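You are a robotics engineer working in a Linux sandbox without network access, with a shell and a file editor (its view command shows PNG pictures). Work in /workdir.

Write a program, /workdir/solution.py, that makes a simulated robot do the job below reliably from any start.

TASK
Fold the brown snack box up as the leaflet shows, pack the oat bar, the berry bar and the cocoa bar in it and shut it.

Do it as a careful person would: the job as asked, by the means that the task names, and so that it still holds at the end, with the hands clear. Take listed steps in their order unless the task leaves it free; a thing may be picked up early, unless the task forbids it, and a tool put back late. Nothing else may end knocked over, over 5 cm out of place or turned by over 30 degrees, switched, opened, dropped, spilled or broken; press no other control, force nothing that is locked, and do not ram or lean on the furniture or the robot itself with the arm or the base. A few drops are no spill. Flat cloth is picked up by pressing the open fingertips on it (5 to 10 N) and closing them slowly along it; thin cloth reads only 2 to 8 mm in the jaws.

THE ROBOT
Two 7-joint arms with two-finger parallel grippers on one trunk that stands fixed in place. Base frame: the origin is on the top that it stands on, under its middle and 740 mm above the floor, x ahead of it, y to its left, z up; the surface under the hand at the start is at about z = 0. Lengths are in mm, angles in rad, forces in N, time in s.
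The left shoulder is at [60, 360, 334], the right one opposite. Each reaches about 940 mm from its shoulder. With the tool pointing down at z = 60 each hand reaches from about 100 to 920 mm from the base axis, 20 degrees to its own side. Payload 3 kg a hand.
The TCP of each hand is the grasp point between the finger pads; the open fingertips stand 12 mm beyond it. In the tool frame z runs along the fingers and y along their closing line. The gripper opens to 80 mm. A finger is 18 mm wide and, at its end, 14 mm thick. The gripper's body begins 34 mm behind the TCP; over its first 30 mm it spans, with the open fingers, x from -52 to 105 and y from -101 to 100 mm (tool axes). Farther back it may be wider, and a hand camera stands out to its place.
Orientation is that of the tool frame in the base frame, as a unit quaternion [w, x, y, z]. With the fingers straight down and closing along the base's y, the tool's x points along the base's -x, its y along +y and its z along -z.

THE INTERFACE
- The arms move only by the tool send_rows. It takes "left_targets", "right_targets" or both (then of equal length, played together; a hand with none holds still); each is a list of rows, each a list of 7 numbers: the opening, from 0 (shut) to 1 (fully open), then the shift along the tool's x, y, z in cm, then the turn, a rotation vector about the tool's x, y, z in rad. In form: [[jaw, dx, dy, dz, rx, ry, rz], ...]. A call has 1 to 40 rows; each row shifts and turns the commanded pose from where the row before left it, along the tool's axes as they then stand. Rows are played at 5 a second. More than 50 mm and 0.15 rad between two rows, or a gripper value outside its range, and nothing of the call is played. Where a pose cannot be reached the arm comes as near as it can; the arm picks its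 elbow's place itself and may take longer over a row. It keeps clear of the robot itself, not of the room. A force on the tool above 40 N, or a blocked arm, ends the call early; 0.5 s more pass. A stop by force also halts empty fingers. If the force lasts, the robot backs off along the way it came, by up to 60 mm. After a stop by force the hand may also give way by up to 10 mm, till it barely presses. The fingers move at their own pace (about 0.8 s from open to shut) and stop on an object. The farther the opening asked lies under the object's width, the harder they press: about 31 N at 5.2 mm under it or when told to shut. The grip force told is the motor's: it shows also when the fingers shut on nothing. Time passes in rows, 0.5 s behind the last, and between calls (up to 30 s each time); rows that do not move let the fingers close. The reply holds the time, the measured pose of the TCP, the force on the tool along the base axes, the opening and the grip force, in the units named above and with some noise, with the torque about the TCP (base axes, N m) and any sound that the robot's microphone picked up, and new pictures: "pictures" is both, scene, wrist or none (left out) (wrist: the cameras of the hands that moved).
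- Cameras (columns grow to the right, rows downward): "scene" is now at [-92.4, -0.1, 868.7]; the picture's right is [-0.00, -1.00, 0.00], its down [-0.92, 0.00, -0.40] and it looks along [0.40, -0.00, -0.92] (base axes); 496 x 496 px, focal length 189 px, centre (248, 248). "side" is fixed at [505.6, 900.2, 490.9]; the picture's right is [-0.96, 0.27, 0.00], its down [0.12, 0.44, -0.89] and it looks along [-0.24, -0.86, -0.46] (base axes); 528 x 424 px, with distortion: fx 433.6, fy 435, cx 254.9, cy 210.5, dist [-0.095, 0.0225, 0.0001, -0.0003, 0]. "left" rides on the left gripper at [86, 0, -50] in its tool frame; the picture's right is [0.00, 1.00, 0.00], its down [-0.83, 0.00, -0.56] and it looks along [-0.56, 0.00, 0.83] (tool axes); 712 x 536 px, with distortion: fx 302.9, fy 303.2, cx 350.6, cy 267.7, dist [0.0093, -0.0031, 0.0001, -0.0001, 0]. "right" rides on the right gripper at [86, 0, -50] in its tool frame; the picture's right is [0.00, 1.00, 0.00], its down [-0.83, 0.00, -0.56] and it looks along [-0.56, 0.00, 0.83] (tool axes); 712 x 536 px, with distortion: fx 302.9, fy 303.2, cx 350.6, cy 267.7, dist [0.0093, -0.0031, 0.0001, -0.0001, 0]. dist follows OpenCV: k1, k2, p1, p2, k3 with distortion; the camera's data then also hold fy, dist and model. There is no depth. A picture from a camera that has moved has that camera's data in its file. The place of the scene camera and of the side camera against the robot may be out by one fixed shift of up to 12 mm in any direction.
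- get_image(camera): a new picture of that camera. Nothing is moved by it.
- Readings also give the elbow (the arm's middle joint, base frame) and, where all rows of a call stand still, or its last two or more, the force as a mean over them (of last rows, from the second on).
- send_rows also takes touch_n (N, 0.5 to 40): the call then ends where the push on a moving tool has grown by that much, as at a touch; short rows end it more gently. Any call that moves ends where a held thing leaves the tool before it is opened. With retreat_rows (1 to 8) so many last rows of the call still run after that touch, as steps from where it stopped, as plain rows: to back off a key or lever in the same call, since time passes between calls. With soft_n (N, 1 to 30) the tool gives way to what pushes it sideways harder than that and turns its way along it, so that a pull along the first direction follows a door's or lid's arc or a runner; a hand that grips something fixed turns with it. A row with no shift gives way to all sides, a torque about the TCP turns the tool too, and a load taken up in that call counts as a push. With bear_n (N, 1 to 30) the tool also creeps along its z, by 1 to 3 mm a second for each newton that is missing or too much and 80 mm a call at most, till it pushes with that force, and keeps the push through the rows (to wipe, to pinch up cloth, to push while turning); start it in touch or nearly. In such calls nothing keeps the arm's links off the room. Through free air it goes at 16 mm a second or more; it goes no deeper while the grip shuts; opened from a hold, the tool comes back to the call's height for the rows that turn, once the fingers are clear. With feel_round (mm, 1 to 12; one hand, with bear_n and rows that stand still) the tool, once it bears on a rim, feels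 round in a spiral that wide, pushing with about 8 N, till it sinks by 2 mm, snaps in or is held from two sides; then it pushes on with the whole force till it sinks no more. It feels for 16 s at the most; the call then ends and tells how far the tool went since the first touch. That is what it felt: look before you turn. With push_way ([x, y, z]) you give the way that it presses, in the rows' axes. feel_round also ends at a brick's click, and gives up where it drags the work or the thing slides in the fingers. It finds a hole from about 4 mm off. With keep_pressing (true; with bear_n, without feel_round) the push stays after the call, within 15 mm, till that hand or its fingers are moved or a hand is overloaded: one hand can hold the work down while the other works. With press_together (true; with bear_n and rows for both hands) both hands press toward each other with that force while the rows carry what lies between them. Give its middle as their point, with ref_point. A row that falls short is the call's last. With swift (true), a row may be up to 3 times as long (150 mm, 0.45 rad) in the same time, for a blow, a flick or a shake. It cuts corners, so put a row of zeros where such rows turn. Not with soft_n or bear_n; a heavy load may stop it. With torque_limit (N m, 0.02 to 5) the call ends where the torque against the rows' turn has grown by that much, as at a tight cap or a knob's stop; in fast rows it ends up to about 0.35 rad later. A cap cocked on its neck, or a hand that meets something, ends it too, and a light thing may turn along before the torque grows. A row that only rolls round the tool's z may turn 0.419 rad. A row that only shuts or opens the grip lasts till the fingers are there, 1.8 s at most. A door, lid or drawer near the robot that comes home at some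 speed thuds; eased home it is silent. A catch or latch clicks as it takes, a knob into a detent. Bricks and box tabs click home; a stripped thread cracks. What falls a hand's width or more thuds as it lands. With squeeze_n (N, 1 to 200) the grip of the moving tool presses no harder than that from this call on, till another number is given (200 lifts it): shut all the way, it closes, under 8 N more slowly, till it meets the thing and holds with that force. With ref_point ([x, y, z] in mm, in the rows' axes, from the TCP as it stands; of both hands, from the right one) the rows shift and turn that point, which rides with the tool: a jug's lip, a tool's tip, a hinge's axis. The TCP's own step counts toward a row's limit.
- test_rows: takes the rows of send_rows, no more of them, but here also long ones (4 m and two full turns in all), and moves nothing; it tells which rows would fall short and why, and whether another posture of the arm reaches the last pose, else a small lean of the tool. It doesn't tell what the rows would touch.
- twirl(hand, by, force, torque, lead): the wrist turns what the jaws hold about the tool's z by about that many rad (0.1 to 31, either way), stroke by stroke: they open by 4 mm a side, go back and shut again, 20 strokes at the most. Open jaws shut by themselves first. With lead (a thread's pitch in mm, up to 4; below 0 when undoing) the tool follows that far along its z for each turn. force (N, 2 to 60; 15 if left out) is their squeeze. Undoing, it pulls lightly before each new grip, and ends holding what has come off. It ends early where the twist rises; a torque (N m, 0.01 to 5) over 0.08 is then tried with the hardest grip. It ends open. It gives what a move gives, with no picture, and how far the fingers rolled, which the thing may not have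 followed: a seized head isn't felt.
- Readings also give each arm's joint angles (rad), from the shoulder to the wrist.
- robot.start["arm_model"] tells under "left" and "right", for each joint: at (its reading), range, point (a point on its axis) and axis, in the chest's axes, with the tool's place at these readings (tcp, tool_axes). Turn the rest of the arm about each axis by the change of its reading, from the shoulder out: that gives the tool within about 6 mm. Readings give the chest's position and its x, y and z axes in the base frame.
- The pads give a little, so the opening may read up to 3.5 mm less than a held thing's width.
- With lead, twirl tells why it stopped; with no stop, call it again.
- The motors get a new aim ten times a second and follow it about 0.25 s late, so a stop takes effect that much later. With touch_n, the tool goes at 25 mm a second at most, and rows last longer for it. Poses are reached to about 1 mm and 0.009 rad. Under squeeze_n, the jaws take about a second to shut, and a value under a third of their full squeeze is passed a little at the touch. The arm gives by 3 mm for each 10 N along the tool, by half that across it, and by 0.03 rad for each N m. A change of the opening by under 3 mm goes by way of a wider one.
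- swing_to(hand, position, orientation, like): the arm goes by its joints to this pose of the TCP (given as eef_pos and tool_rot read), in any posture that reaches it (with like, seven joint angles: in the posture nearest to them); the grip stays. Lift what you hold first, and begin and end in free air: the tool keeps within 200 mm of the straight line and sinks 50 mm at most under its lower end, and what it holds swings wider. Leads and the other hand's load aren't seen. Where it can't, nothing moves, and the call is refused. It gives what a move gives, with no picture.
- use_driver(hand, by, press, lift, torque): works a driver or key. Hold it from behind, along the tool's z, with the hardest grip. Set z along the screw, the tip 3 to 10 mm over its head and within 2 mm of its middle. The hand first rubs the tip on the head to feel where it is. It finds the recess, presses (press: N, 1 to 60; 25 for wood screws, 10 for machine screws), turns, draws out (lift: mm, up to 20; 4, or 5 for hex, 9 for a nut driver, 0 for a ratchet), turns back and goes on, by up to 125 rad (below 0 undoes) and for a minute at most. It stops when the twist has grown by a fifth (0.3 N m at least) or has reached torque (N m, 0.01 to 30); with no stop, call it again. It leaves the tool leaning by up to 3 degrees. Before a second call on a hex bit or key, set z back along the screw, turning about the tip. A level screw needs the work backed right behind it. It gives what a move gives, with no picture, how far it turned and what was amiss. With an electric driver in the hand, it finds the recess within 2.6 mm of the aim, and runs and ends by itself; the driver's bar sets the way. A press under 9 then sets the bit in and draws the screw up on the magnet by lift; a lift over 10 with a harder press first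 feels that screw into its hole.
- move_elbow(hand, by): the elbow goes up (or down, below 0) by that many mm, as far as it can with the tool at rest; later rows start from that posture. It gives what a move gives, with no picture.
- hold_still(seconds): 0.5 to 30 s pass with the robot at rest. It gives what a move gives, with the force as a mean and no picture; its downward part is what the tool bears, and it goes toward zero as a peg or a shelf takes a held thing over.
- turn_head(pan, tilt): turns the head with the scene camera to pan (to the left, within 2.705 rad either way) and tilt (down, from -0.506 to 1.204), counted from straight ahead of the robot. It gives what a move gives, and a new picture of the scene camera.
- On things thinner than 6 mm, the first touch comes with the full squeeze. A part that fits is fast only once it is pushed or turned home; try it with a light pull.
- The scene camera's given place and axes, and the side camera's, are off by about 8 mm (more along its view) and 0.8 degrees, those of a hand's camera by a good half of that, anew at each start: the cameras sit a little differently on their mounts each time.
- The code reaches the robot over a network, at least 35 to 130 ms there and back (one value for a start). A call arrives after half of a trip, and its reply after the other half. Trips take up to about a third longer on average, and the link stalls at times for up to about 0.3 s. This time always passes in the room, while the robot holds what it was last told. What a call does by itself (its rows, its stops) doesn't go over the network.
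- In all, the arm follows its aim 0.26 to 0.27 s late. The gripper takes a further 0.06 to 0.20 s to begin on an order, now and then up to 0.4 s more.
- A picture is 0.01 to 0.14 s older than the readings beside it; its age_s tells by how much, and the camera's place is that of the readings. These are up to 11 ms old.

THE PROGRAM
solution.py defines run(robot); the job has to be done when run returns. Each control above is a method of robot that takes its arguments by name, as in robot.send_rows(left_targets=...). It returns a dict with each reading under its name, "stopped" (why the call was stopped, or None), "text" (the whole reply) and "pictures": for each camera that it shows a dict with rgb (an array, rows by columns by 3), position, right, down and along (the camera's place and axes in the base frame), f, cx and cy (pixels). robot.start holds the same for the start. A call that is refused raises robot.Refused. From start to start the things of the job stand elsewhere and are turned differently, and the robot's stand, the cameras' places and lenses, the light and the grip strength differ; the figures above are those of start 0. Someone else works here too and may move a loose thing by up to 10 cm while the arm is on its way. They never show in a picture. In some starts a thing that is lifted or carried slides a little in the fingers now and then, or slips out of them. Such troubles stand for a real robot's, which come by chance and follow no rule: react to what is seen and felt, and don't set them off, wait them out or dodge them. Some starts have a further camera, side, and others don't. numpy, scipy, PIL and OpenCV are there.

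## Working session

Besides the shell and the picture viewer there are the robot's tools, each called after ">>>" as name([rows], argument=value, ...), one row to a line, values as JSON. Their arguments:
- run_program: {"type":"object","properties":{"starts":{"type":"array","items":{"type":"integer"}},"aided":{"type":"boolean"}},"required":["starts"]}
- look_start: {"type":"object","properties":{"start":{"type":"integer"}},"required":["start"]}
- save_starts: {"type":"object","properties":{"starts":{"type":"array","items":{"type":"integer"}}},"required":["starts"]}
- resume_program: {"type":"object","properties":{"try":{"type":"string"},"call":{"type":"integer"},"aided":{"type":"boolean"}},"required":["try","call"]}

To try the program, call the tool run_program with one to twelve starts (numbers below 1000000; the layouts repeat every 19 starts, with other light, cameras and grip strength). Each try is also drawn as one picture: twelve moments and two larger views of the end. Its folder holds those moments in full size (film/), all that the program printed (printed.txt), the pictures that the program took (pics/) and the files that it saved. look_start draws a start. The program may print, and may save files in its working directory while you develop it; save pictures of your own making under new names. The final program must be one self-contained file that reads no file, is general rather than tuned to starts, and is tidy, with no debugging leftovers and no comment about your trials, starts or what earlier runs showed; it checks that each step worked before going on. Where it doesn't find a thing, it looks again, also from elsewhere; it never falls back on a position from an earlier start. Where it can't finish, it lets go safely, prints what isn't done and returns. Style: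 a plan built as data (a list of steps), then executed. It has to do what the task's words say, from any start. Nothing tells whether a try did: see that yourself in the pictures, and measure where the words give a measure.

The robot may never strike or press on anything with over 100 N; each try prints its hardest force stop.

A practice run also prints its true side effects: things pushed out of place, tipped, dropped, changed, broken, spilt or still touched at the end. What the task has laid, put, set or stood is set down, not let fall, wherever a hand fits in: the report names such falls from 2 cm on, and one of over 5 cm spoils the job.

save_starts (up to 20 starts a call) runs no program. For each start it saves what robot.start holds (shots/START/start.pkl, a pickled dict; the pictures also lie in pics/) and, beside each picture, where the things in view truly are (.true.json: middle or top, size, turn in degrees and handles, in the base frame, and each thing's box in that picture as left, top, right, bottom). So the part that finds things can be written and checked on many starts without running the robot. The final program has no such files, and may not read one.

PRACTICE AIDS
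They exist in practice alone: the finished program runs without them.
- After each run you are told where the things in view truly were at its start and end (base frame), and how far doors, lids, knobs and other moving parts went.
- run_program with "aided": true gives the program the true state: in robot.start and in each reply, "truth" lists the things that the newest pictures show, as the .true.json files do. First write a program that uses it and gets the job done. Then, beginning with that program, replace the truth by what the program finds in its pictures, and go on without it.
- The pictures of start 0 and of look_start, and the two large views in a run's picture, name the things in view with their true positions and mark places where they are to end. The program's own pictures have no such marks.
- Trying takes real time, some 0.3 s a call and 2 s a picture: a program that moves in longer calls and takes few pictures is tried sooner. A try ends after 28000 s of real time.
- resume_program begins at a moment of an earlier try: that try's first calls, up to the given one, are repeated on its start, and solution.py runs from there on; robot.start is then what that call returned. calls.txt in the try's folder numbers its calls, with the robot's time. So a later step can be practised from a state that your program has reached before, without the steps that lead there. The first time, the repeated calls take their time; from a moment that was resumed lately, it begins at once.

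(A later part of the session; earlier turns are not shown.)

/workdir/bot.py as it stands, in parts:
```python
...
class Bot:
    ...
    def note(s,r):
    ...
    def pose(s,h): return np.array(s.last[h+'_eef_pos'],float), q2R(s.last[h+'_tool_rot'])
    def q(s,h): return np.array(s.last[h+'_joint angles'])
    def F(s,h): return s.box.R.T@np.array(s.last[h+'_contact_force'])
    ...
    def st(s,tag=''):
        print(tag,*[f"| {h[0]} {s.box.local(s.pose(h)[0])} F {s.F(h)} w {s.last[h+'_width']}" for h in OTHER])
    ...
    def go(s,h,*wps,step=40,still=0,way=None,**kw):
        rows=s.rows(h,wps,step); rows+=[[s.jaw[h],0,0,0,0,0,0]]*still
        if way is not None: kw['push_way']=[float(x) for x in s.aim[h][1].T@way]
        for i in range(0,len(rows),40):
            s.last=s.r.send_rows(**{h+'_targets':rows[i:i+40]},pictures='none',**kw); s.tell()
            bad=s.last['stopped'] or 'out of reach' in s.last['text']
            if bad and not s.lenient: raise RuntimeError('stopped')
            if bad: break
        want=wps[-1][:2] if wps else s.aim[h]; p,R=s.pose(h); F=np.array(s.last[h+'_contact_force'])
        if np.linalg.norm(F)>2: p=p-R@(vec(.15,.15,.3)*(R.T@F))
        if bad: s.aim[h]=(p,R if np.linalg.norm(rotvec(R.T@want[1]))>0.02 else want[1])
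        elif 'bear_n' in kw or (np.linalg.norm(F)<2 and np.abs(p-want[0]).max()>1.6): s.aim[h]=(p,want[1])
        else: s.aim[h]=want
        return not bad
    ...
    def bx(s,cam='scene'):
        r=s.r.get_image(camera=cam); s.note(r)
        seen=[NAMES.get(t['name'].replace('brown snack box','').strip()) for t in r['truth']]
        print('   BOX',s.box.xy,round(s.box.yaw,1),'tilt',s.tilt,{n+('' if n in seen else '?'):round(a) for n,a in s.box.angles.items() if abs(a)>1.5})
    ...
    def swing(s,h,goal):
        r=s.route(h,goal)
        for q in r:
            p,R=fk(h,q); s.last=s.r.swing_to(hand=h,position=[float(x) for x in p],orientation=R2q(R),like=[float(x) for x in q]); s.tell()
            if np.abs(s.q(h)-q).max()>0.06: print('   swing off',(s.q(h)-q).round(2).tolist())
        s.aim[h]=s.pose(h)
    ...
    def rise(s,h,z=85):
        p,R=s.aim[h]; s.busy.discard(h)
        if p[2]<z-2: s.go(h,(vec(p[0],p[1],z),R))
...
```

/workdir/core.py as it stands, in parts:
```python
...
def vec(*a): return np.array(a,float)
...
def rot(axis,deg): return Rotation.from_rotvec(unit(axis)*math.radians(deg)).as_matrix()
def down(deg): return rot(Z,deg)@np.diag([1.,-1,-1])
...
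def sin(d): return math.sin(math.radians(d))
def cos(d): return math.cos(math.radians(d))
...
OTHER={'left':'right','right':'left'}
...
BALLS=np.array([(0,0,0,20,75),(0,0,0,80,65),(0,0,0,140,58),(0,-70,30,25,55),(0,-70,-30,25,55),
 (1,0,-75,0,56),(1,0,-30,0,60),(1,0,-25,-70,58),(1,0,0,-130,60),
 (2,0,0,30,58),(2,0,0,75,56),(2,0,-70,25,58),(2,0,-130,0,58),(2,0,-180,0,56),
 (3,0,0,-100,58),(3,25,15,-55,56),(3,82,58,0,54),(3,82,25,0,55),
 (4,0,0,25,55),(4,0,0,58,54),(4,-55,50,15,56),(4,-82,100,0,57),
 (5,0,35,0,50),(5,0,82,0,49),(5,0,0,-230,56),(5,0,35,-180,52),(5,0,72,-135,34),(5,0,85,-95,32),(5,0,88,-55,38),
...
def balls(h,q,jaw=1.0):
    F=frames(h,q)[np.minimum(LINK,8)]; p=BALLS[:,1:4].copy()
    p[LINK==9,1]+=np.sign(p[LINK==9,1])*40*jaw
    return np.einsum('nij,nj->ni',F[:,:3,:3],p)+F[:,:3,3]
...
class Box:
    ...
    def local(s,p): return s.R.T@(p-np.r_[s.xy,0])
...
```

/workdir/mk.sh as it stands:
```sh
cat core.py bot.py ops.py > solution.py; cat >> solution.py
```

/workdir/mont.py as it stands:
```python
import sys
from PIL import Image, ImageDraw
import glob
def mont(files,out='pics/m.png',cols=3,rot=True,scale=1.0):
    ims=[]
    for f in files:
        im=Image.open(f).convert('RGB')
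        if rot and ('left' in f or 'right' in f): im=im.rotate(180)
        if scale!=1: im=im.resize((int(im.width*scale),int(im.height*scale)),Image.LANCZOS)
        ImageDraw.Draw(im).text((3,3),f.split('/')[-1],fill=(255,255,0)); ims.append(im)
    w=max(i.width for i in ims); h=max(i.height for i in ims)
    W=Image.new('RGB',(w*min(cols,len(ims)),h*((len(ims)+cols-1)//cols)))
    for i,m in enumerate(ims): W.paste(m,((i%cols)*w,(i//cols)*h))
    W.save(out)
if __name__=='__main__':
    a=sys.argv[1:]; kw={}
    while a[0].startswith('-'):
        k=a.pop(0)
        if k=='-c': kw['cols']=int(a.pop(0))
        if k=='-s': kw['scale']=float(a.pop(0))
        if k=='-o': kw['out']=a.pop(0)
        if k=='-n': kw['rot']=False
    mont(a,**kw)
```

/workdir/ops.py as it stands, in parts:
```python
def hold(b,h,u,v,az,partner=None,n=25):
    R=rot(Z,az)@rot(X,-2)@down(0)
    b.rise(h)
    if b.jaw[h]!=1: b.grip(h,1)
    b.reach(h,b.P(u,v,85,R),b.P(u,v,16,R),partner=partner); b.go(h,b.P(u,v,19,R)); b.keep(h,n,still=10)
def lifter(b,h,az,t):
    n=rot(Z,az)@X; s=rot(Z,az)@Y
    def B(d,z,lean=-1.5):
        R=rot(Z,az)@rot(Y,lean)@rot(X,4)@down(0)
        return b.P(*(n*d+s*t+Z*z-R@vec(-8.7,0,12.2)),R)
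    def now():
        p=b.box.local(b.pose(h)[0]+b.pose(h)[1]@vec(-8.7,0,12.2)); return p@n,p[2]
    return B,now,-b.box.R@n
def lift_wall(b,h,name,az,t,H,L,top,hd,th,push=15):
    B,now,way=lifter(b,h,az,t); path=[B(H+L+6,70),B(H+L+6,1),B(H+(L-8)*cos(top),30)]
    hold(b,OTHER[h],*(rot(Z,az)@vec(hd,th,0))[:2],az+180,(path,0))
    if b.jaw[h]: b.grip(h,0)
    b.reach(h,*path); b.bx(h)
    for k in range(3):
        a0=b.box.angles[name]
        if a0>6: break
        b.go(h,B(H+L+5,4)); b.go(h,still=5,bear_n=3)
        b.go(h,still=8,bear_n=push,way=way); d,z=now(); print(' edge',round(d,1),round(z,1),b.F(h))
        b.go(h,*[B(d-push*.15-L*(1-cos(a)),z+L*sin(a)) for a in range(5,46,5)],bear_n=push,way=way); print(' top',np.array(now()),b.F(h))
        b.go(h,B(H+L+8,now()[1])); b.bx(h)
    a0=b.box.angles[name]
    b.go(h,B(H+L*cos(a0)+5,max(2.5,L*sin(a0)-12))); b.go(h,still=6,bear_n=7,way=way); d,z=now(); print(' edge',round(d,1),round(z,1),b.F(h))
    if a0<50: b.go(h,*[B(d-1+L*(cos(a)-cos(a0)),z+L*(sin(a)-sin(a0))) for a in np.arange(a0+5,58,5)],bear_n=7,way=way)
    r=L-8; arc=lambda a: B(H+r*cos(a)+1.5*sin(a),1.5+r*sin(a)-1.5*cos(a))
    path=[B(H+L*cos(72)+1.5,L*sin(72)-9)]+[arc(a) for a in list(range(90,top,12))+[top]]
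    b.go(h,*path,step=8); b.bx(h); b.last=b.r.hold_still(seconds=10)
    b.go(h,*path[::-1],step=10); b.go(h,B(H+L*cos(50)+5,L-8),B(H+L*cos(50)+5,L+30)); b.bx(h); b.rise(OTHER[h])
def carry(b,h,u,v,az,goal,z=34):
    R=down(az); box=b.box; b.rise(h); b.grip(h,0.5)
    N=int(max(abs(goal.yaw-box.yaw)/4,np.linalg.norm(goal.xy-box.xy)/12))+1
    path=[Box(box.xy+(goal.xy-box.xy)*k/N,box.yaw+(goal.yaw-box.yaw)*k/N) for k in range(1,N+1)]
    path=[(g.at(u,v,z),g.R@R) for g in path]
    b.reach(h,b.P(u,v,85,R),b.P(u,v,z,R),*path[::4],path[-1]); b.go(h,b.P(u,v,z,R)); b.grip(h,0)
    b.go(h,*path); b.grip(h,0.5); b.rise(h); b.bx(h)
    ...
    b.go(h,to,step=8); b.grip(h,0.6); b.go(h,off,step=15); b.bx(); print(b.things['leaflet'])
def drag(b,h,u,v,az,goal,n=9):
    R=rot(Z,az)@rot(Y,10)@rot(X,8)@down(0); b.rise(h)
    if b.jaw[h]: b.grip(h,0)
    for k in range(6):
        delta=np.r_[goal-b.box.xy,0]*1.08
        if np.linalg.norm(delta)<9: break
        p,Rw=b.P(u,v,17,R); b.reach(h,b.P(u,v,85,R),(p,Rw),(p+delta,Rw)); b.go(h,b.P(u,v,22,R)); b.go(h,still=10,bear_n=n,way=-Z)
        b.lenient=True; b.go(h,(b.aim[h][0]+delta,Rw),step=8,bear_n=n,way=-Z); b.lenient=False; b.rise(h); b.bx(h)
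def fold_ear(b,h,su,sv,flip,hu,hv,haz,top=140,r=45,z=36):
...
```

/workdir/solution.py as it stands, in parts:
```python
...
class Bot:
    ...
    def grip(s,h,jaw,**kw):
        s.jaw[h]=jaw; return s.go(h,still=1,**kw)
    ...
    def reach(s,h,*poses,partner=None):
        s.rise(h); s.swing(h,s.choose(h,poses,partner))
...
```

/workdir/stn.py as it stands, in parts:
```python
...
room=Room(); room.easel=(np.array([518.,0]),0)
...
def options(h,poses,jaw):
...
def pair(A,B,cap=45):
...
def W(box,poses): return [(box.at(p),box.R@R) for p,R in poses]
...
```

>>> resume_program(try="runs/041_start8", call=11, aided=true)

```text
start 8: the program crashed; ended at 120 s after 60 calls; force stops 3, the hardest at 40 N; side effects: none; picture: runs/043_start8/film.png
truly, at the start (base frame, mm): brown snack box middle [180.0, -29.0, 2.0], turned -177.0 degrees; oat bar middle [523.0, 417.0, 10.0], turned -24.0 degrees; brown snack box inside top [180.0, -30.0, 3.0], turned -177.0 degrees; berry bar middle [302.0, 453.0, 10.0], turned 119.0 degrees; cocoa bar middle [376.0, -563.0, 10.0], turned -75.0 degrees; battery pack middle [500.0, 270.0, 13.0], turned -168.0 degrees; leaflet middle [415.0, -79.0, 133.0], turned -89.0 degrees; charging chart middle [761.0, -50.0, 133.0], turned 90.0 degrees; brown snack box left back ear middle [297.0, -137.0, 2.0], turned to 0.0 degrees (shut 90.0, open 0.0); brown snack box left lid wing middle [294.0, -251.0, 2.0], turned to 0.0 degrees (shut 90.0, open 0.0); brown snack box left side middle [290.0, -22.0, 2.0], turned to 0.0 degrees (shut 90.0, open 0.0); brown snack box left front ear middle [283.0, 95.0, 2.0], turned to -0.0 degrees (shut 90.0, open 0.0)
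truly, at the end (base frame, mm): brown snack box middle [222.0, 125.0, 2.0], turned -175.0 degrees; oat bar middle [523.0, 417.0, 10.0], turned -24.0 degrees; brown snack box inside top [222.0, 124.0, 3.0], turned -175.0 degrees; berry bar middle [302.0, 453.0, 10.0], turned 119.0 degrees; cocoa bar middle [376.0, -563.0, 10.0], turned -75.0 degrees; brown snack box lid middle [242.0, -99.0, 2.0], turned to -0.1 degrees (shut 90.0, open 0.0); brown snack box lid flap middle [251.0, -204.0, 2.0], turned to 0.0 degrees (shut 90.0, open 0.0); brown snack box left lid wing middle [342.0, -93.0, 2.0], turned to 0.0 degrees (shut 90.0, open 0.0); brown snack box right lid wing middle [142.0, -111.0, 2.0], turned to 0.0 degrees (shut 90.0, open 0.0); brown snack box back wall middle [232.0, 11.0, 2.0], turned to 0.1 degrees (shut 90.0, open 0.0); brown snack box left back ear middle [341.0, 21.0, 8.0], turned to 0.3 degrees (shut 90.0, open 0.0); brown snack box right back ear middle [122.0, 1.0, 2.0], turned to 0.3 degrees (shut 90.0, open 0.0); leaflet middle [512.0, -201.0, 133.0], turned -90.0 degrees; brown snack box left side middle [331.0, 135.0, 7.0], turned to 14.6 degrees (shut 90.0, open 0.0); brown snack box right side middle [112.0, 115.0, 2.0], turned to 0.4 degrees (shut 90.0, open 0.0); brown snack box front wall middle [211.0, 240.0, 2.0], turned to 0.1 degrees (shut 90.0, open 0.0)
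truly, parts that move: brown snack box left back ear turns from 90 (shut) to 0 (open) degrees: 0 at the start, 0 to 0.3 on the way, 0.3 at the end; brown snack box left lid wing turns from 90 (shut) to 0 (open) degrees: 0 at the start, 0 to 0 on the way, 0 at the end; brown snack box left side turns from 90 (shut) to 0 (open) degrees: 0 at the start, 0 to 14.6 on the way, 14.6 at the end; brown snack box left front ear turns from 90 (shut) to 0 (open) degrees: -0 at the start, -0 to -0 on the way, -0 at the end; brown snack box back wall turns from 90 (shut) to 0 (open) degrees: -0 at the start, -0 to 0.2 on the way, 0.1 at the end; brown snack box front wall turns from 90 (shut) to 0 (open) degrees: -0 at the start, -0 to 0.1 on the way, 0.1 at the end; brown snack box wall top turns from 90 (shut) to 0 (open) degrees: -0 at the start, -0 to -0 on the way, 0 at the end; brown snack box right side turns from 90 (shut) to 0 (open) degrees: 0 at the start, 0 to 0.4 on the way, 0.4 at the end
   BOX [180. -29.] 3.0 tilt 0 {}
   posture right {'joint': 29}
   swing off [0.04, -0.0, -0.05, 0.01, -0.07, 0.0, 0.06]
   > stopped in row 3 (right hand): the force on the tool passed its limit at 40 N (the readings are from after the
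   BOX [180.8 -24.1] 3.4 tilt 0 {}
   posture right {}
   > stopped in row 7 (right hand): the force on the tool passed its limit at 40 N (the readings are from after the
   BOX [190.8  10.9] 3.8 tilt 0 {}
   posture right {}
   > stopped in row 3 (right hand): the force on the tool passed its limit at 40 N (the readings are from after the
   BOX [191.5  15.4] 3.9 tilt 0 {}
   posture right {}
   BOX [223.  124.7] 4.4 tilt 0 {}
   posture right {}
   posture left {}
   BOX [223.2 124.7] 4.3 tilt 0 {}
 edge 132.3 1.2 [13.5  3.8  0.2]
 top [110.2  34.7] [-1.  -0.  -0.2]
   BOX [221.  125.6] 5.0 tilt 0 {'side+': 7}
 edge 133.5 4.4 [ 6.5 -1.   0.4]
   BOX [221.4 126. ] 5.3 tilt 0 {'side+': 15}
   BOX [221.7 126. ] 5.2 tilt 0 {'side+': 15}
   posture right {}
   BOX [221.6 125.4] 5.2 tilt 0 {'side+': 15}
Traceback (most recent call last):
  File "solution.py", line 358, in run
    lift_wall(b,'left','side-',180,-65,86.3,49,136,-55,-35)
    ~~~~~~~~~^^^^^^^^^^^^^^^^^^^^^^^^^^^^^^^^^^^^^^^^^^^^^^
  File "solution.py", line 303, in lift_wall
    hold(b,OTHER[h],*(rot(Z,az)@vec(hd,th,0))[:2],az+180,(path,0))
    ~~~~^^^^^^^^^^^^^^^^^^^^^^^^^^^^^^^^^^^^^^^^^^^^^^^^^^^^^^^^^^
  File "solution.py", line 292, in hold
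    b.reach(h,b.P(u,v,85,R),b.P(u,v,16,R),partner=partner); b.go(h,b.P(u,v,19,R)); b.keep(h,n,still=10)
    ~~~~~~~^^^^^^^^^^^^^^^^^^^^^^^^^^^^^^^^^^^^^^^^^^^^^^^
  File "solution.py", line 280, in reach
    s.rise(h); s.swing(h,s.choose(h,poses,partner))
                         ~~~~~~~~^^^^^^^^^^^^^^^^^
  File "solution.py", line 239, in choose
    if partner: g['partner']=max(min(min(g2.values()),s.apart(P2,Ps[-1])) for g2,P2,_,_ in mates)
                             ~~~^^^^^^^^^^^^^^^^^^^^^^^^^^^^^^^^^^^^^^^^^^^^^^^^^^^^^^^^^^^^^^^^^
ValueError: max() iterable argument is empty
```

```bash
cd /workdir && cat runs/043_start8/calls.txt | awk '{printf "%s:%s ",$1,$4}' | sed 's/send_rows/r/g;s/get_image/I/g;s/swing_to/S/g'; 
sh mk.sh <<'E'
def run(robot):
    b=Bot(robot); b.bx('left'); b.lenient=True; h='left'; b.busy.add('right'); H,L=86.3,49
    def ang():
        r=robot.get_image(camera=h); b.note(r); return b.box.angles['side+']
    for lean,tilt,P,N,land in ((-1.5,4,15,5,3),(-1.5,4,15,2,3),(-1.5,4,21,2,3),(-1.5,1,15,2,3),(-1.5,1,15,2,10),(2,1,15,2,3),(-8,1,15,2,3),(-8,4,15,2,3),(8,1,15,2,3),(8,8,15,2,3),(-1.5,8,15,2,8)):
        R=rot(Y,lean)@rot(X,tilt)@down(0); f=vec(-8.7,0,12.2)
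        B=lambda d,z: b.P(*(vec(d,35,z)-R@f),R); way=-b.box.R@X
        now=lambda: b.box.local(b.pose(h)[0]+b.pose(h)[1]@f)[::2]
        b.go(h,B(H+L+6,12),B(H+L+4,6)); b.go(h,still=8,bear_n=land)
        ok=b.go(h,still=8,bear_n=P,way=way); d,z=now(); F0=b.F(h); p0,R0=b.aim[h]
        ok&=b.go(h,*[(p0+b.box.R@vec(-L*(1-cos(a)),0,L*sin(a)),R0) for a in np.linspace(0,21,N+1)[1:]],bear_n=P,way=way)
        a=ang(); z1=now()[1]; F=b.F(h); b.last=robot.hold_still(seconds=2); a2=ang()
        print(lean,tilt,P,N,land,ok,f'd {d:.1f} z {z:.1f} F0 {F0} | z {z1:.1f} a {a:.1f} over {L*sin(a)+3-z1:.1f} F {F} | a {a2:.1f} over {L*sin(a2)+3-now()[1]:.1f}')
        b.go(h,B(H+L+8,20)); ang()
    b.bx(h)
E
```

```text
1:I 2:r 3:S 4:I 5:r 6:r 7:r 8:r 9:r 10:I 11:r 12:I 13:S 14:S 15:r 16:r 17:r 18:r 19:I 20:S 21:r 22:r 23:r 24:r 25:I 26:S 27:r 28:r 29:r 30:r 31:I 32:S 33:r 34:r 35:r 36:r 37:I 38:r 39:S 40:r 41:r 42:r 43:S 44:I 45:r 46:r 47:r 48:r 49:r 50:I 51:r 52:r 53:r 54:r 55:I 56:hold_still 57:r 58:r 59:I 60:r 61:r 62:r 63:S 64:S 65:r 66:r 67:r 68:r 69:r 70:I 71:r 
```

>>> resume_program(try="runs/043_start8", call=44, aided=true)

```text
start 8: the program ran to its end; ended at 186 s after 101 calls; force stops 2, the hardest at 40 N; side effects: sb box right back ear is still touched; picture: runs/044_start8/film.png
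truly, at the start (base frame, mm): brown snack box middle [180.0, -29.0, 2.0], turned -177.0 degrees; oat bar middle [523.0, 417.0, 10.0], turned -24.0 degrees; brown snack box inside top [180.0, -30.0, 3.0], turned -177.0 degrees; berry bar middle [302.0, 453.0, 10.0], turned 119.0 degrees; cocoa bar middle [376.0, -563.0, 10.0], turned -75.0 degrees; battery pack middle [500.0, 270.0, 13.0], turned -168.0 degrees; leaflet middle [415.0, -79.0, 133.0], turned -89.0 degrees; charging chart middle [761.0, -50.0, 133.0], turned 90.0 degrees; brown snack box left back ear middle [297.0, -137.0, 2.0], turned to 0.0 degrees (shut 90.0, open 0.0); brown snack box left lid wing middle [294.0, -251.0, 2.0], turned to 0.0 degrees (shut 90.0, open 0.0); brown snack box left side middle [290.0, -22.0, 2.0], turned to 0.0 degrees (shut 90.0, open 0.0); brown snack box left front ear middle [283.0, 95.0, 2.0], turned to -0.0 degrees (shut 90.0, open 0.0)
truly, at the end (base frame, mm): brown snack box middle [170.0, 339.0, 2.0], turned -143.0 degrees; oat bar middle [523.0, 417.0, 10.0], turned -24.0 degrees; brown snack box inside top [171.0, 338.0, 3.0], turned -143.0 degrees; berry bar middle [309.0, 562.0, 10.0], turned 123.0 degrees; cocoa bar middle [376.0, -563.0, 10.0], turned -75.0 degrees; brown snack box left side middle [258.0, 406.0, 2.0], turned to 0.8 degrees (shut 90.0, open 0.0); brown snack box right back ear middle [152.0, 181.0, 1.0], turned to -0.1 degrees (shut 90.0, open 0.0); brown snack box right lid wing middle [229.0, 96.0, 2.0], turned to 0.5 degrees (shut 90.0, open 0.0); brown snack box left front ear middle [186.0, 499.0, 2.0], turned to 0.3 degrees (shut 90.0, open 0.0); brown snack box back wall middle [240.0, 247.0, 2.0], turned to 0.0 degrees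 (shut 90.0, open 0.0); brown snack box lid middle [306.0, 160.0, 2.0], turned to -0.0 degrees (shut 90.0, open 0.0); brown snack box left back ear middle [327.0, 314.0, 2.0], turned to -0.0 degrees (shut 90.0, open 0.0); brown snack box right side middle [82.0, 272.0, 2.0], turned to -0.0 degrees (shut 90.0, open 0.0); brown snack box front wall middle [100.0, 431.0, 2.0], turned to -0.1 degrees (shut 90.0, open 0.0); brown snack box wall top middle [84.0, 452.0, 2.0], turned to 0.0 degrees (shut 90.0, open 0.0); brown snack box inner wall middle [68.0, 473.0, 2.0], turned to 0.0 degrees (shut 90.0, open 0.0)
truly, parts that move: brown snack box left back ear turns from 90 (shut) to 0 (open) degrees: 0 at the start, 0 to 0.2 on the way, -0 at the end; brown snack box left lid wing turns from 90 (shut) to 0 (open) degrees: 0 at the start, 0 to 0.2 on the way, 0.2 at the end; brown snack box left side turns from 90 (shut) to 0 (open) degrees: 0 at the start, 0 to 1.9 on the way, 0.8 at the end; brown snack box left front ear turns from 90 (shut) to 0 (open) degrees: -0 at the start, -5.6 to 1.3 on the way, 0.3 at the end; brown snack box back wall turns from 90 (shut) to 0 (open) degrees: -0 at the start, -0.8 to 1.9 on the way, 0 at the end; brown snack box front wall turns from 90 (shut) to 0 (open) degrees: -0 at the start, -0.1 to 0.1 on the way, -0.1 at the end; brown snack box wall top turns from 90 (shut) to 0 (open) degrees: -0 at the start, -0 to -0 on the way, 0 at the end; brown snack box right side turns from 90 (shut) to 0 (open) degrees: 0 at the start, -0.3 to 4.2 on the way, -0 at the end
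   BOX [263.7 331.8] 10.4 tilt 0 {}
-1.5 4 15 5 3 True d 127.3 z 1.2 F0 [9.2 6.8 0.8] | z 18.5 a 0.1 over -15.4 F [13.   8.3  0.2] | a 0.1 over -15.8
-1.5 4 15 2 3 True d 128.1 z 1.2 F0 [ 9.8  6.5 -0.5] | z 18.4 a 0.1 over -15.3 F [12.2  8.   0.8] | a 0.1 over -15.6
-1.5 4 21 2 3 True d 125.0 z 1.0 F0 [14.   7.9  3.1] | z 18.2 a 0.1 over -15.2 F [13.8  8.5  1.4] | a 0.1 over -15.6
-1.5 1 15 2 3 True d 127.5 z 0.2 F0 [11.5  7.2  0.8] | z 17.2 a 0.0 over -14.2 F [13.7  8.3 -0.3] | a 0.0 over -14.3
-1.5 1 15 2 10 True d 130.6 z 0.4 F0 [10.3  4.6  7.6] | z 16.2 a 0.0 over -13.2 F [11.9  7.3  0.4] | a 0.0 over -13.3
2 1 15 2 3 True d 127.0 z 1.1 F0 [9.9 6.5 0.3] | z 19.5 a 0.2 over -16.3 F [10.1  6.1  0.4] | a 0.3 over -15.5
-8 1 15 2 3 True d 128.8 z 0.2 F0 [9.9 5.4 3.2] | z 17.3 a 1.7 over -12.9 F [10.9  7.2  0.3] | a 1.7 over -12.9
-8 4 15 2 3 True d 129.4 z 1.2 F0 [11.7  6.4  2.8] | z 18.2 a 1.7 over -13.8 F [10.4  6.7 -0.1] | a 1.7 over -13.8
8 1 15 2 3 True d 124.0 z 3.2 F0 [ 9.2  6.6 -1.1] | z 20.7 a 1.1 over -16.8 F [ 0.2 -0.4  0.4] | a 1.1 over -16.5
8 8 15 2 3 True d 129.2 z 4.4 F0 [11.8  6.7  0.6] | z 21.5 a 1.9 over -16.9 F [12.6  6.9 -0.1] | a 1.9 over -17.2
-1.5 8 15 2 8 True d 130.7 z 1.9 F0 [11.9  2.   6.2] | z 18.1 a 0.9 over -14.3 F [11.6  6.6  0.2] | a 0.9 over -14.4
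   BOX [170.  339.1] 37.2 tilt 0 {}
```

```bash
cd /workdir && sed -i 's/def drag(b,h,u,v,az,goal,n=9):/def drag(b,h,u,v,az,goal,n=9,step=4):/; s/(b.aim\[h\]\[0\]+delta,Rw),step=8/(b.aim[h][0]+delta,Rw),step=step/' ops.py && python3 - <<'E'
s=open('solution.py').read(); r=s[s.index('def run(robot)'):]
r=r.replace("b=Bot(robot); b.bx('left'); b.lenient=True; h='left'; b.busy.add('right'); H,L=86.3,49","""b=Bot(robot); b.bx(); h='left'; H,L=86.3,49
    for g in (125,-30,125,-30,125): drag(b,'right',50,0,-90,vec(222,g))
    B,now,way=lifter(b,h,0,35); path=[B(H+L+6,70),B(H+L+6,1),B(H-30,30)]
    hold(b,'right',-60,20,180,(path,0)); b.grip(h,0); b.reach(h,*path); b.bx(h); b.lenient=True""")
open('/tmp/r.py','w').write(r)
E
sh mk.sh </tmp/r.py
```

```text
(no output)
```

>>> resume_program(try="runs/041_start8", call=11, aided=true)

```text
start 8: the program ran to its end; ended at 225 s after 144 calls; force stops 0; side effects: sb box is still touched; picture: runs/045_start8/film.png
truly, at the start (base frame, mm): brown snack box middle [180.0, -29.0, 2.0], turned -177.0 degrees; oat bar middle [523.0, 417.0, 10.0], turned -24.0 degrees; brown snack box inside top [180.0, -30.0, 3.0], turned -177.0 degrees; berry bar middle [302.0, 453.0, 10.0], turned 119.0 degrees; cocoa bar middle [376.0, -563.0, 10.0], turned -75.0 degrees; battery pack middle [500.0, 270.0, 13.0], turned -168.0 degrees; leaflet middle [415.0, -79.0, 133.0], turned -89.0 degrees; charging chart middle [761.0, -50.0, 133.0], turned 90.0 degrees; brown snack box left back ear middle [297.0, -137.0, 2.0], turned to 0.0 degrees (shut 90.0, open 0.0); brown snack box left lid wing middle [294.0, -251.0, 2.0], turned to 0.0 degrees (shut 90.0, open 0.0); brown snack box left side middle [290.0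, -22.0, 2.0], turned to 0.0 degrees (shut 90.0, open 0.0); brown snack box left front ear middle [283.0, 95.0, 2.0], turned to -0.0 degrees (shut 90.0, open 0.0)
truly, at the end (base frame, mm): brown snack box middle [223.0, 129.0, 2.0], turned -173.0 degrees; oat bar middle [523.0, 417.0, 10.0], turned -24.0 degrees; brown snack box inside top [223.0, 127.0, 3.0], turned -173.0 degrees; berry bar middle [302.0, 453.0, 10.0], turned 119.0 degrees; cocoa bar middle [376.0, -563.0, 10.0], turned -75.0 degrees; brown snack box right side middle [114.0, 115.0, 2.0], turned to 0.4 degrees (shut 90.0, open 0.0); brown snack box left side middle [331.0, 143.0, 11.0], turned to 22.4 degrees (shut 90.0, open 0.0); brown snack box left front ear middle [315.0, 260.0, 11.0], turned to -0.0 degrees (shut 90.0, open 0.0); brown snack box right front ear middle [99.0, 231.0, 2.0], turned to -0.0 degrees (shut 90.0, open 0.0); brown snack box front wall middle [208.0, 243.0, 2.0], turned to 0.0 degrees (shut 90.0, open 0.0); brown snack box wall top middle [205.0, 270.0, 2.0], turned to -0.0 degrees (shut 90.0, open 0.0); brown snack box right back ear middle [129.0, 1.0, 2.0], turned to 0.3 degrees (shut 90.0, open 0.0); brown snack box back wall middle [238.0, 15.0, 2.0], turned to 0.2 degrees (shut 90.0, open 0.0); brown snack box left back ear middle [345.0, 29.0, 10.0], turned to 0.2 degrees (shut 90.0, open 0.0); battery pack middle [500.0, 270.0, 13.0], turned -168.0 degrees; brown snack box inner wall middle [201.0, 296.0, 2.0], turned to -0.0 degrees (shut 90.0, open 0.0)
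truly, parts that move: brown snack box left back ear turns from 90 (shut) to 0 (open) degrees: 0 at the start, 0 to 0.2 on the way, 0.2 at the end; brown snack box left lid wing turns from 90 (shut) to 0 (open) degrees: 0 at the start, 0 to 0 on the way, 0 at the end; brown snack box left side turns from 90 (shut) to 0 (open) degrees: 0 at the start, 0 to 43.2 on the way, 22.4 at the end; brown snack box left front ear turns from 90 (shut) to 0 (open) degrees: -0 at the start, -0 to -0 on the way, -0 at the end; brown snack box back wall turns from 90 (shut) to 0 (open) degrees: -0 at the start, -0 to 0.2 on the way, 0.2 at the end; brown snack box front wall turns from 90 (shut) to 0 (open) degrees: -0 at the start, -0 to -0 on the way, 0 at the end; brown snack box wall top turns from 90 (shut) to 0 (open) degrees: -0 at the start, -0 to -0 on the way, -0 at the end; brown snack box right side turns from 90 (shut) to 0 (open) degrees: 0 at the start, 0 to 0.4 on the way, 0.4 at the end
   BOX [180. -29.] 3.0 tilt 0 {}
   posture right {'joint': 29}
   swing off [0.03, -0.0, -0.05, 0.01, -0.1, 0.0, 0.08]
   BOX [222.6 127.9] 4.7 tilt 0 {}
   posture right {}
   BOX [225.1 -27.4] 2.4 tilt 0 {}
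   posture right {}
   BOX [225.  126.8] 5.5 tilt 0 {}
   posture right {}
   BOX [223.5 -28.4] 3.2 tilt 0 {}
   posture right {}
   swing off [-0.04, -0.0, 0.01, 0.01, -0.09, -0.0, 0.06]
   BOX [225.3 126.1] 6.0 tilt 0 {}
   posture right {'partner': 29}
   posture left {'joint': 30, 'other': 30}
   BOX [225.2 126.1] 6.0 tilt 0 {}
-1.5 4 15 5 3 True d 132.7 z 1.0 F0 [14.3  4.6  0.3] | z 17.9 a 18.6 over 0.7 F [12.1  2.8 -0.5] | a 2.7 over -12.2
-1.5 4 15 2 3 True d 133.5 z 0.8 F0 [15.1 -0.7  2.9] | z 17.1 a 22.8 over 4.9 F [12.8  2.  -1.2] | a 22.9 over 4.9
-1.5 4 21 2 3 True d 132.4 z 1.3 F0 [20.2  3.9  2.9] | z 18.3 a 29.8 over 9.1 F [14.1  4.9  2.5] | a 29.9 over 9.0
-1.5 1 15 2 3 True d 132.5 z 0.4 F0 [13.7  3.9  1.7] | z 16.1 a 32.9 over 13.5 F [ 7.   2.  -1.2] | a 33.0 over 13.5
-1.5 1 15 2 10 True d 132.7 z 0.2 F0 [14.6  0.5  7.3] | z 14.7 a 34.0 over 15.7 F [ 5.5  0.5 -1. ] | a 34.0 over 15.7
2 1 15 2 3 True d 131.0 z 2.0 F0 [13.9  0.6  4.2] | z 17.3 a 38.0 over 15.9 F [ 4.2 -0.1 -2.4] | a 38.0 over 15.9
-8 1 15 2 3 True d 133.0 z 0.4 F0 [13.4  1.1  5.4] | z 15.8 a 38.0 over 17.4 F [ 4.3  0.5 -1.6] | a 38.0 over 17.3
-8 4 15 2 3 True d 133.0 z 1.1 F0 [14.5 -0.9  4.1] | z 16.2 a 39.8 over 18.2 F [ 4.4 -0.6 -2. ] | a 39.8 over 18.2
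8 1 15 2 3 True d 128.5 z 4.0 F0 [15.   1.7  4.8] | z 19.1 a 42.4 over 17.0 F [ 3.3  1.  -2.1] | a 42.4 over 17.0
8 8 15 2 3 True d 127.8 z 6.7 F0 [15.1  1.3  4.1] | z 20.7 a 43.2 over 15.9 F [ 2.3 -0.1 -3.4] | a 43.2 over 15.9
-1.5 8 15 2 8 True d 131.0 z 1.7 F0 [12.2  1.7  6.8] | z 16.3 a 40.0 over 18.2 F [ 3.3 -0.6 -2.3] | a 39.6 over 17.5
   BOX [223. 129.] 7.4 tilt 0 {'side+': 22}
```

```bash
cd /workdir && python3 - <<'E'
s=open('ops.py').read()
a=s.index("def lift_wall("); b=s.index("def carry(")
s=s[:a]+'''def catch(b,h,B,now,way,H,L,push,name):
    for k in range(4):
        b.go(h,B(H+L+6,12),B(H+L+4,5)); b.go(h,still=7,bear_n=3)
        b.go(h,still=8,bear_n=push,way=way); d,z=now(); print(' edge',round(d,1),round(z,1),b.F(h)); p0,R0=b.aim[h]
        b.go(h,*[(p0+way*(L-math.sqrt(L*L-dz*dz))+Z*dz,R0) for dz in (8,16)],bear_n=push,way=way); F=-np.array(b.last[h+'_contact_force'])@way
        print(' up',np.array(now()),b.F(h))
        if F>push*0.25 and now()[0]>d-14: return d
        b.go(h,B(H+L+8,now()[1])); b.bx(h)
    raise RuntimeError('not caught')
def lift_wall(b,h,name,az,t,H,L,top,hd,th,push=17):
    B,now,way=lifter(b,h,az,t); path=[B(H+L+6,70),B(H+L+6,1),B(H+(L-8)*cos(top),30)]
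    hold(b,OTHER[h],*(rot(Z,az)@vec(hd,th,0))[:2],az+180,(path,0))
    if b.jaw[h]: b.grip(h,0)
    b.reach(h,*path); b.bx(h)
    H=catch(b,h,B,now,way,H,L,push,name)+2-L
    r=L-8; arc=lambda a: B(H+r*cos(a)+1.5*sin(a),1.5+r*sin(a)-1.5*cos(a))
    path=[B(H+L*cos(a),L*sin(a)-8) for a in (40,50,60,72)]+[arc(a) for a in list(range(90,top,12))+[top]]
    b.go(h,*path,step=8); b.st('over'); b.bx(h); b.last=b.r.hold_still(seconds=10)
    b.go(h,*path[:1:-1],step=10); b.go(h,B(H+L*cos(50)+5,L-8),B(H+L*cos(50)+5,L+30)); b.bx(h); b.rise(OTHER[h])
'''+s[b:]
open('ops.py','w').write(s)
E
sh mk.sh <<'E'
def run(robot):
    b=Bot(robot); b.bx()
    drag(b,'right',50,0,-90,vec(222,125))
    lift_wall(b,'left','side+',0,35,86.3,49,136,-60,15)
    carry(b,'right',88,50,-90,Box((205,-30),-90))
    lift_wall(b,'left','side-',180,-65,86.3,49,136,-55,-40)
    carry(b,'right',88,50,-90,Box((285,-60),0))
    b.bx()
E
cat > s2.py <<'E'
from stn import *
room.easel=(np.array([512.,0]),0)
def ear(su,sv,flip,top=140,r=45,z=36):
    at=lambda a,z=z:(vec(su*(86.3-r*sin(a)),sv*(88+r*cos(a)),z),rot(Z,su*sv*a)@down(90*sv+180*flip))
    return [at(0,85)]+[at(a) for a in (0,35,70,105,140)]
for su,sv in ((1,1),(-1,1),(1,-1),(-1,-1)):
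    res=[]; h='left' if sv>0 else 'right'
    for yw in (30,70,110):
        box=Box((285,-sv*yw),0)
        Hs={(hu,hv,az):options(OTHER[h],W(box,[(vec(hu,hv,z),down(az)) for z in (70,15)]),1) for hu,hv,az in [(u,-sv*v,-sv*90) for u in (0,25) for v in (60,115)]}
        for flip in (0,1):
            A=options(h,W(box,ear(su,sv,flip)),0.3)
            for k in Hs:
                s,g=pair(A,Hs[k]); res.append((round(s),su,sv,-sv*yw,flip,k,g))
    for r in sorted(res,key=lambda r:-r[0])[:4]: print(r,flush=True)
E
python3 s2.py
```

```text
(-11, 1, 1, -30, 0, (0, -60, -90), {'weasel': -11, 'hjoint': 35, 'arms': -1, 'hands': -24})
(-11, 1, 1, -30, 0, (0, -115, -90), {'weasel': -11, 'hjoint': 11, 'arms': 44, 'hands': 24})
(-11, 1, 1, -30, 0, (25, -60, -90), {'weasel': -11, 'heasel': 33, 'arms': 2, 'hands': -12})
(-11, 1, 1, -30, 0, (25, -115, -90), {'weasel': -11, 'heasel': 33, 'hjoint': 22, 'arms': 46, 'hands': 28})
(8, -1, 1, -70, 0, (25, -115, -90), {'wjoint': 19, 'heasel': 33, 'hjoint': 8, 'arms': 47, 'hands': 29})
(4, -1, 1, -70, 0, (25, -60, -90), {'wjoint': 19, 'heasel': 33, 'hjoint': 28, 'arms': 4, 'hands': -11})
(4, -1, 1, -110, 0, (25, -60, -90), {'wmast': 29, 'wjoint': 42, 'heasel': 33, 'hjoint': 13, 'arms': 4, 'hands': -11})
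(-9, -1, 1, -70, 0, (0, -60, -90), {'wjoint': 19, 'hjoint': 18, 'arms': -1, 'hands': -24})
(-11, 1, -1, 30, 0, (0, 60, 90), {'weasel': -11, 'hjoint': 35, 'arms': -1, 'hands': -24})
(-11, 1, -1, 30, 0, (0, 115, 90), {'weasel': -11, 'hjoint': 11, 'arms': 44, 'hands': 24})
(-11, 1, -1, 30, 0, (25, 60, 90), {'weasel': -11, 'heasel': 33, 'arms': 2, 'hands': -12})
(-11, 1, -1, 30, 0, (25, 115, 90), {'weasel': -11, 'heasel': 33, 'hjoint': 22, 'arms': 46, 'hands': 28})
(8, -1, -1, 70, 0, (25, 115, 90), {'wjoint': 19, 'heasel': 33, 'hjoint': 8, 'arms': 47, 'hands': 29})
(4, -1, -1, 70, 0, (25, 60, 90), {'wjoint': 19, 'heasel': 33, 'hjoint': 28, 'arms': 4, 'hands': -11})
(4, -1, -1, 110, 0, (25, 60, 90), {'wmast': 29, 'wjoint': 42, 'heasel': 33, 'hjoint': 13, 'arms': 4, 'hands': -11})
(-9, -1, -1, 70, 0, (0, 60, 90), {'wjoint': 19, 'hjoint': 18, 'arms': -1, 'hands': -24})
```

>>> resume_program(try="runs/041_start8", call=11, aided=true)

```text
start 8: the program crashed; ended at 99 s after 38 calls; force stops 0; side effects: none; picture: runs/046_start8/film.png
truly, at the start (base frame, mm): brown snack box middle [180.0, -29.0, 2.0], turned -177.0 degrees; oat bar middle [523.0, 417.0, 10.0], turned -24.0 degrees; brown snack box inside top [180.0, -30.0, 3.0], turned -177.0 degrees; berry bar middle [302.0, 453.0, 10.0], turned 119.0 degrees; cocoa bar middle [376.0, -563.0, 10.0], turned -75.0 degrees; battery pack middle [500.0, 270.0, 13.0], turned -168.0 degrees; leaflet middle [415.0, -79.0, 133.0], turned -89.0 degrees; charging chart middle [761.0, -50.0, 133.0], turned 90.0 degrees; brown snack box left back ear middle [297.0, -137.0, 2.0], turned to 0.0 degrees (shut 90.0, open 0.0); brown snack box left lid wing middle [294.0, -251.0, 2.0], turned to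 0.0 degrees (shut 90.0, open 0.0); brown snack box left side middle [290.0, -22.0, 2.0], turned to 0.0 degrees (shut 90.0, open 0.0); brown snack box left front ear middle [283.0, 95.0, 2.0], turned to -0.0 degrees (shut 90.0, open 0.0)
truly, at the end (base frame, mm): brown snack box middle [219.0, 127.0, 2.0], turned -175.0 degrees; oat bar middle [523.0, 417.0, 10.0], turned -24.0 degrees; brown snack box inside top [219.0, 125.0, 3.0], turned -175.0 degrees; berry bar middle [302.0, 453.0, 10.0], turned 119.0 degrees; cocoa bar middle [376.0, -563.0, 10.0], turned -75.0 degrees; brown snack box lid middle [239.0, -97.0, 2.0], turned to -0.1 degrees (shut 90.0, open 0.0); brown snack box lid flap middle [249.0, -202.0, 2.0], turned to 0.0 degrees (shut 90.0, open 0.0); brown snack box left lid wing middle [339.0, -92.0, 2.0], turned to 0.0 degrees (shut 90.0, open 0.0); brown snack box right lid wing middle [140.0, -110.0, 2.0], turned to 0.0 degrees (shut 90.0, open 0.0); brown snack box back wall middle [229.0, 12.0, 2.0], turned to 0.1 degrees (shut 90.0, open 0.0); brown snack box left back ear middle [339.0, 23.0, 4.0], turned to 0.2 degrees (shut 90.0, open 0.0); brown snack box right back ear middle [120.0, 3.0, 2.0], turned to 0.2 degrees (shut 90.0, open 0.0); leaflet middle [512.0, -201.0, 133.0], turned -90.0 degrees; brown snack box left side middle [329.0, 137.0, 4.0], turned to 5.3 degrees (shut 90.0, open 0.0); brown snack box right side middle [109.0, 117.0, 2.0], turned to 0.3 degrees (shut 90.0, open 0.0); brown snack box front wall middle [209.0, 242.0, 2.0], turned to 0.0 degrees (shut 90.0, open 0.0)
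truly, parts that move: brown snack box left back ear turns from 90 (shut) to 0 (open) degrees: 0 at the start, 0 to 0.2 on the way, 0.2 at the end; brown snack box left lid wing turns from 90 (shut) to 0 (open) degrees: 0 at the start, 0 to 0 on the way, 0 at the end; brown snack box left side turns from 90 (shut) to 0 (open) degrees: 0 at the start, 0 to 17.4 on the way, 5.3 at the end; brown snack box left front ear turns from 90 (shut) to 0 (open) degrees: -0 at the start, -0 to -0 on the way, -0 at the end; brown snack box back wall turns from 90 (shut) to 0 (open) degrees: -0 at the start, -0 to 0.1 on the way, 0.1 at the end; brown snack box front wall turns from 90 (shut) to 0 (open) degrees: -0 at the start, -0 to -0 on the way, 0 at the end; brown snack box wall top turns from 90 (shut) to 0 (open) degrees: -0 at the start, -0 to -0 on the way, 0 at the end; brown snack box right side turns from 90 (shut) to 0 (open) degrees: 0 at the start, 0 to 0.3 on the way, 0.3 at the end
   BOX [180. -29.] 3.0 tilt 0 {}
   posture right {'joint': 29}
   swing off [-0.0, -0.0, -0.02, 0.01, -0.1, -0.0, 0.08]
   BOX [221.7 126. ] 4.7 tilt 0 {}
   posture right {'partner': 30}
   posture left {'joint': 30}
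   swing off [0.09, -0.01, -0.08, 0.01, 0.03, -0.01, -0.02]
   BOX [221.8 126. ] 4.7 tilt 0 {}
 edge 131.2 0.7 [16.   4.4  0.2]
 up [127.7  15.9] [13.9  1.7 -0.9]
   > the left forearm leant on something, up to 21 N
over | l [61.  33.7 42.4] F [-0.4  0.3  0.8] w 0.0 | r [-62.7  17.   15.1] F [-5.7 -4.4 25.2] w 79.8
   BOX [219. 127.] 5.2 tilt 0 {'side+': 5}
   > the left forearm leant on something, up to 5 N
   BOX [219.  127.4] 5.0 tilt 0 {'side+': 5}
   posture right {}
   BOX [219.  127.2] 5.2 tilt 0 {'side+': 5}
Traceback (most recent call last):
  File "solution.py", line 358, in run
    lift_wall(b,'left','side-',180,-65,86.3,49,136,-55,-40)
    ~~~~~~~~~^^^^^^^^^^^^^^^^^^^^^^^^^^^^^^^^^^^^^^^^^^^^^^
  File "solution.py", line 312, in lift_wall
    hold(b,OTHER[h],*(rot(Z,az)@vec(hd,th,0))[:2],az+180,(path,0))
    ~~~~^^^^^^^^^^^^^^^^^^^^^^^^^^^^^^^^^^^^^^^^^^^^^^^^^^^^^^^^^^
  File "solution.py", line 292, in hold
    b.reach(h,b.P(u,v,85,R),b.P(u,v,16,R),partner=partner); b.go(h,b.P(u,v,19,R)); b.keep(h,n,still=10)
    ~~~~~~~^^^^^^^^^^^^^^^^^^^^^^^^^^^^^^^^^^^^^^^^^^^^^^^
  File "solution.py", line 280, in reach
    s.rise(h); s.swing(h,s.choose(h,poses,partner))
                         ~~~~~~~~^^^^^^^^^^^^^^^^^
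  File "solution.py", line 239, in choose
    if partner: g['partner']=max(min(min(g2.values()),s.apart(P2,Ps[-1])) for g2,P2,_,_ in mates)
                             ~~~^^^^^^^^^^^^^^^^^^^^^^^^^^^^^^^^^^^^^^^^^^^^^^^^^^^^^^^^^^^^^^^^^
ValueError: max() iterable argument is empty
```

```bash
cd /workdir && tail -n 22 runs/046_start8/calls.txt | tr '\n' ';'; ls runs/046_start8/film runs/046_start8/pics | grep png | tr '\n' ' '
sh mk.sh <<'E'
def run(robot):
    b=Bot(robot); print(b.q('left').round(3).tolist(),b.q('right').round(3).tolist()); print(robot.start['text'][:900])
    A,B=balls('left',b.q('left'),0),balls('right',b.q('right'),1); d=np.sqrt(((A[:,None]-B[None])**2).sum(2))-RAD[:,None]-RAD[None]
    for k in np.argsort(d.ravel())[:6]: i,j=divmod(k,len(RAD)); print(round(d[i,j]),BALLS[i],A[i],BALLS[j],B[j])
    robot.turn_head(pan=0,tilt=1.1); robot.get_image(camera='side')
E
```

```text
28 52.3 s send_rows;29 54.3 s send_rows;30 56.5 s send_rows;31 57.5 s send_rows;32 61.5 s send_rows;33 61.5 s get_image;34 72.1 s hold_still;35 74.5 s send_rows;36 76.5 s send_rows;37 76.5 s get_image;38 77.5 s send_rows;39 78.3 s send_rows;40 79.5 s send_rows;41 82.9 s swing_to;42 86.5 s swing_to;43 87.5 s send_rows;44 88.7 s send_rows;45 94.1 s send_rows;46 95.2 s send_rows;47 97.4 s send_rows;48 97.5 s get_image;49 98.9 s send_rows;00_15s.png 01_16s.png 02_22s.png 03_34s.png 04_42s.png 05_51s.png 06_72s.png 07_78s.png 08_83s.png 09_89s.png 10_94s.png 11_99s.png 016_scene.png 026_right.png 035_left.png 042_left.png 047_left.png 062_right.png 
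```

>>> resume_program(try="runs/046_start8", call=33, aided=true)

```text
start 8: the program ran to its end; ended at 62 s after 2 calls; force stops 0; side effects: sb box is still touched; picture: runs/047_start8/film.png
truly, at the start (base frame, mm): brown snack box middle [180.0, -29.0, 2.0], turned -177.0 degrees; oat bar middle [523.0, 417.0, 10.0], turned -24.0 degrees; brown snack box inside top [180.0, -30.0, 3.0], turned -177.0 degrees; berry bar middle [302.0, 453.0, 10.0], turned 119.0 degrees; cocoa bar middle [376.0, -563.0, 10.0], turned -75.0 degrees; battery pack middle [500.0, 270.0, 13.0], turned -168.0 degrees; leaflet middle [415.0, -79.0, 133.0], turned -89.0 degrees; charging chart middle [761.0, -50.0, 133.0], turned 90.0 degrees; brown snack box left back ear middle [297.0, -137.0, 2.0], turned to 0.0 degrees (shut 90.0, open 0.0); brown snack box left lid wing middle [294.0, -251.0, 2.0], turned to 0.0 degrees (shut 90.0, open 0.0); brown snack box left side middle [290.0, -22.0, 2.0], turned to 0.0 degrees (shut 90.0, open 0.0); brown snack box left front ear middle [283.0, 95.0, 2.0], turned to -0.0 degrees (shut 90.0, open 0.0)
truly, at the end (base frame, mm): brown snack box middle [219.0, 127.0, 2.0], turned -175.0 degrees; oat bar middle [523.0, 417.0, 10.0], turned -24.0 degrees; brown snack box inside top [219.0, 125.0, 3.0], turned -175.0 degrees; berry bar middle [302.0, 453.0, 10.0], turned 119.0 degrees; brown snack box right side middle [109.0, 118.0, 2.0], turned to 0.3 degrees (shut 90.0, open 0.0); brown snack box left side middle [328.0, 137.0, 4.0], turned to 5.8 degrees (shut 90.0, open 0.0); brown snack box left front ear middle [318.0, 254.0, 4.0], turned to -0.0 degrees (shut 90.0, open 0.0); brown snack box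 right front ear middle [99.0, 234.0, 2.0], turned to 0.0 degrees (shut 90.0, open 0.0); brown snack box front wall middle [209.0, 242.0, 2.0], turned to 0.0 degrees (shut 90.0, open 0.0); brown snack box wall top middle [206.0, 269.0, 2.0], turned to -0.0 degrees (shut 90.0, open 0.0); brown snack box right back ear middle [119.0, 3.0, 2.0], turned to 0.2 degrees (shut 90.0, open 0.0); brown snack box back wall middle [229.0, 12.0, 2.0], turned to -0.0 degrees (shut 90.0, open 0.0); brown snack box left back ear middle [338.0, 22.0, 4.0], turned to 0.2 degrees (shut 90.0, open 0.0); brown snack box inner wall middle [204.0, 295.0, 2.0], turned to -0.0 degrees (shut 90.0, open 0.0); battery pack middle [500.0, 270.0, 13.0], turned -168.0 degrees; brown snack box right lid wing middle [138.0, -109.0, 2.0], turned to 0.1 degrees (shut 90.0, open 0.0)
truly, parts that move: brown snack box left back ear turns from 90 (shut) to 0 (open) degrees: 0 at the start, 0 to 0.2 on the way, 0.2 at the end; brown snack box left lid wing turns from 90 (shut) to 0 (open) degrees: 0 at the start, 0 to 0 on the way, 0 at the end; brown snack box left side turns from 90 (shut) to 0 (open) degrees: 0 at the start, 0 to 18.8 on the way, 5.8 at the end; brown snack box left front ear turns from 90 (shut) to 0 (open) degrees: -0 at the start, -0 to -0 on the way, -0 at the end; brown snack box back wall turns from 90 (shut) to 0 (open) degrees: -0 at the start, -0 to 0.1 on the way, -0 at the end; brown snack box front wall turns from 90 (shut) to 0 (open) degrees: -0 at the start, -0 to -0 on the way, 0 at the end; brown snack box wall top turns from 90 (shut) to 0 (open) degrees: -0 at the start, -0 to -0 on the way, -0 at the end; brown snack box right side turns from 90 (shut) to 0 (open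) degrees: 0 at the start, 0 to 0.3 on the way, 0.3 at the end
[-0.096, 0.15, 0.578, 2.883, -0.82, 0.216, -1.768] [1.386, 0.524, -0.005, 2.327, 0.021, 0.29, 1.269]
taken
49 [  8. -35.   0. -54.  21.] [276.3 162.7 108.4] [  8. -35.   0. -70.  21.] [191.6 140.6  85. ]
53 [  8. -35.   0. -70.  21.] [275.9 161.5 124.3] [  8. -35.   0. -70.  21.] [191.6 140.6  85. ]
54 [  8. -35.   0. -54.  21.] [276.3 162.7 108.4] [  8. -35.   0. -54.  21.] [191.6 140.6  69. ]
55 [ 6. 45.  0.  0. 50.] [295.9 195.5 264.7] [ 6. 88. 38.  0. 45.] [157.4 137.1 260.1]
57 [  8. -35.   0. -70.  21.] [275.9 161.5 124.3] [ 7.  0.  0. 70. 46.] [157.  137.3 152.1]
61 [  8. -35.   0. -70.  21.] [275.9 161.5 124.3] [  8. -35.   0. -54.  21.] [191.6 140.6  69. ]
```

```bash
cd /workdir && python3 mont.py -c 2 -s 1.5 runs/047_start8/pics/*_scene.png runs/047_start8/pics/*_side.png
```

```text
(no output)
```

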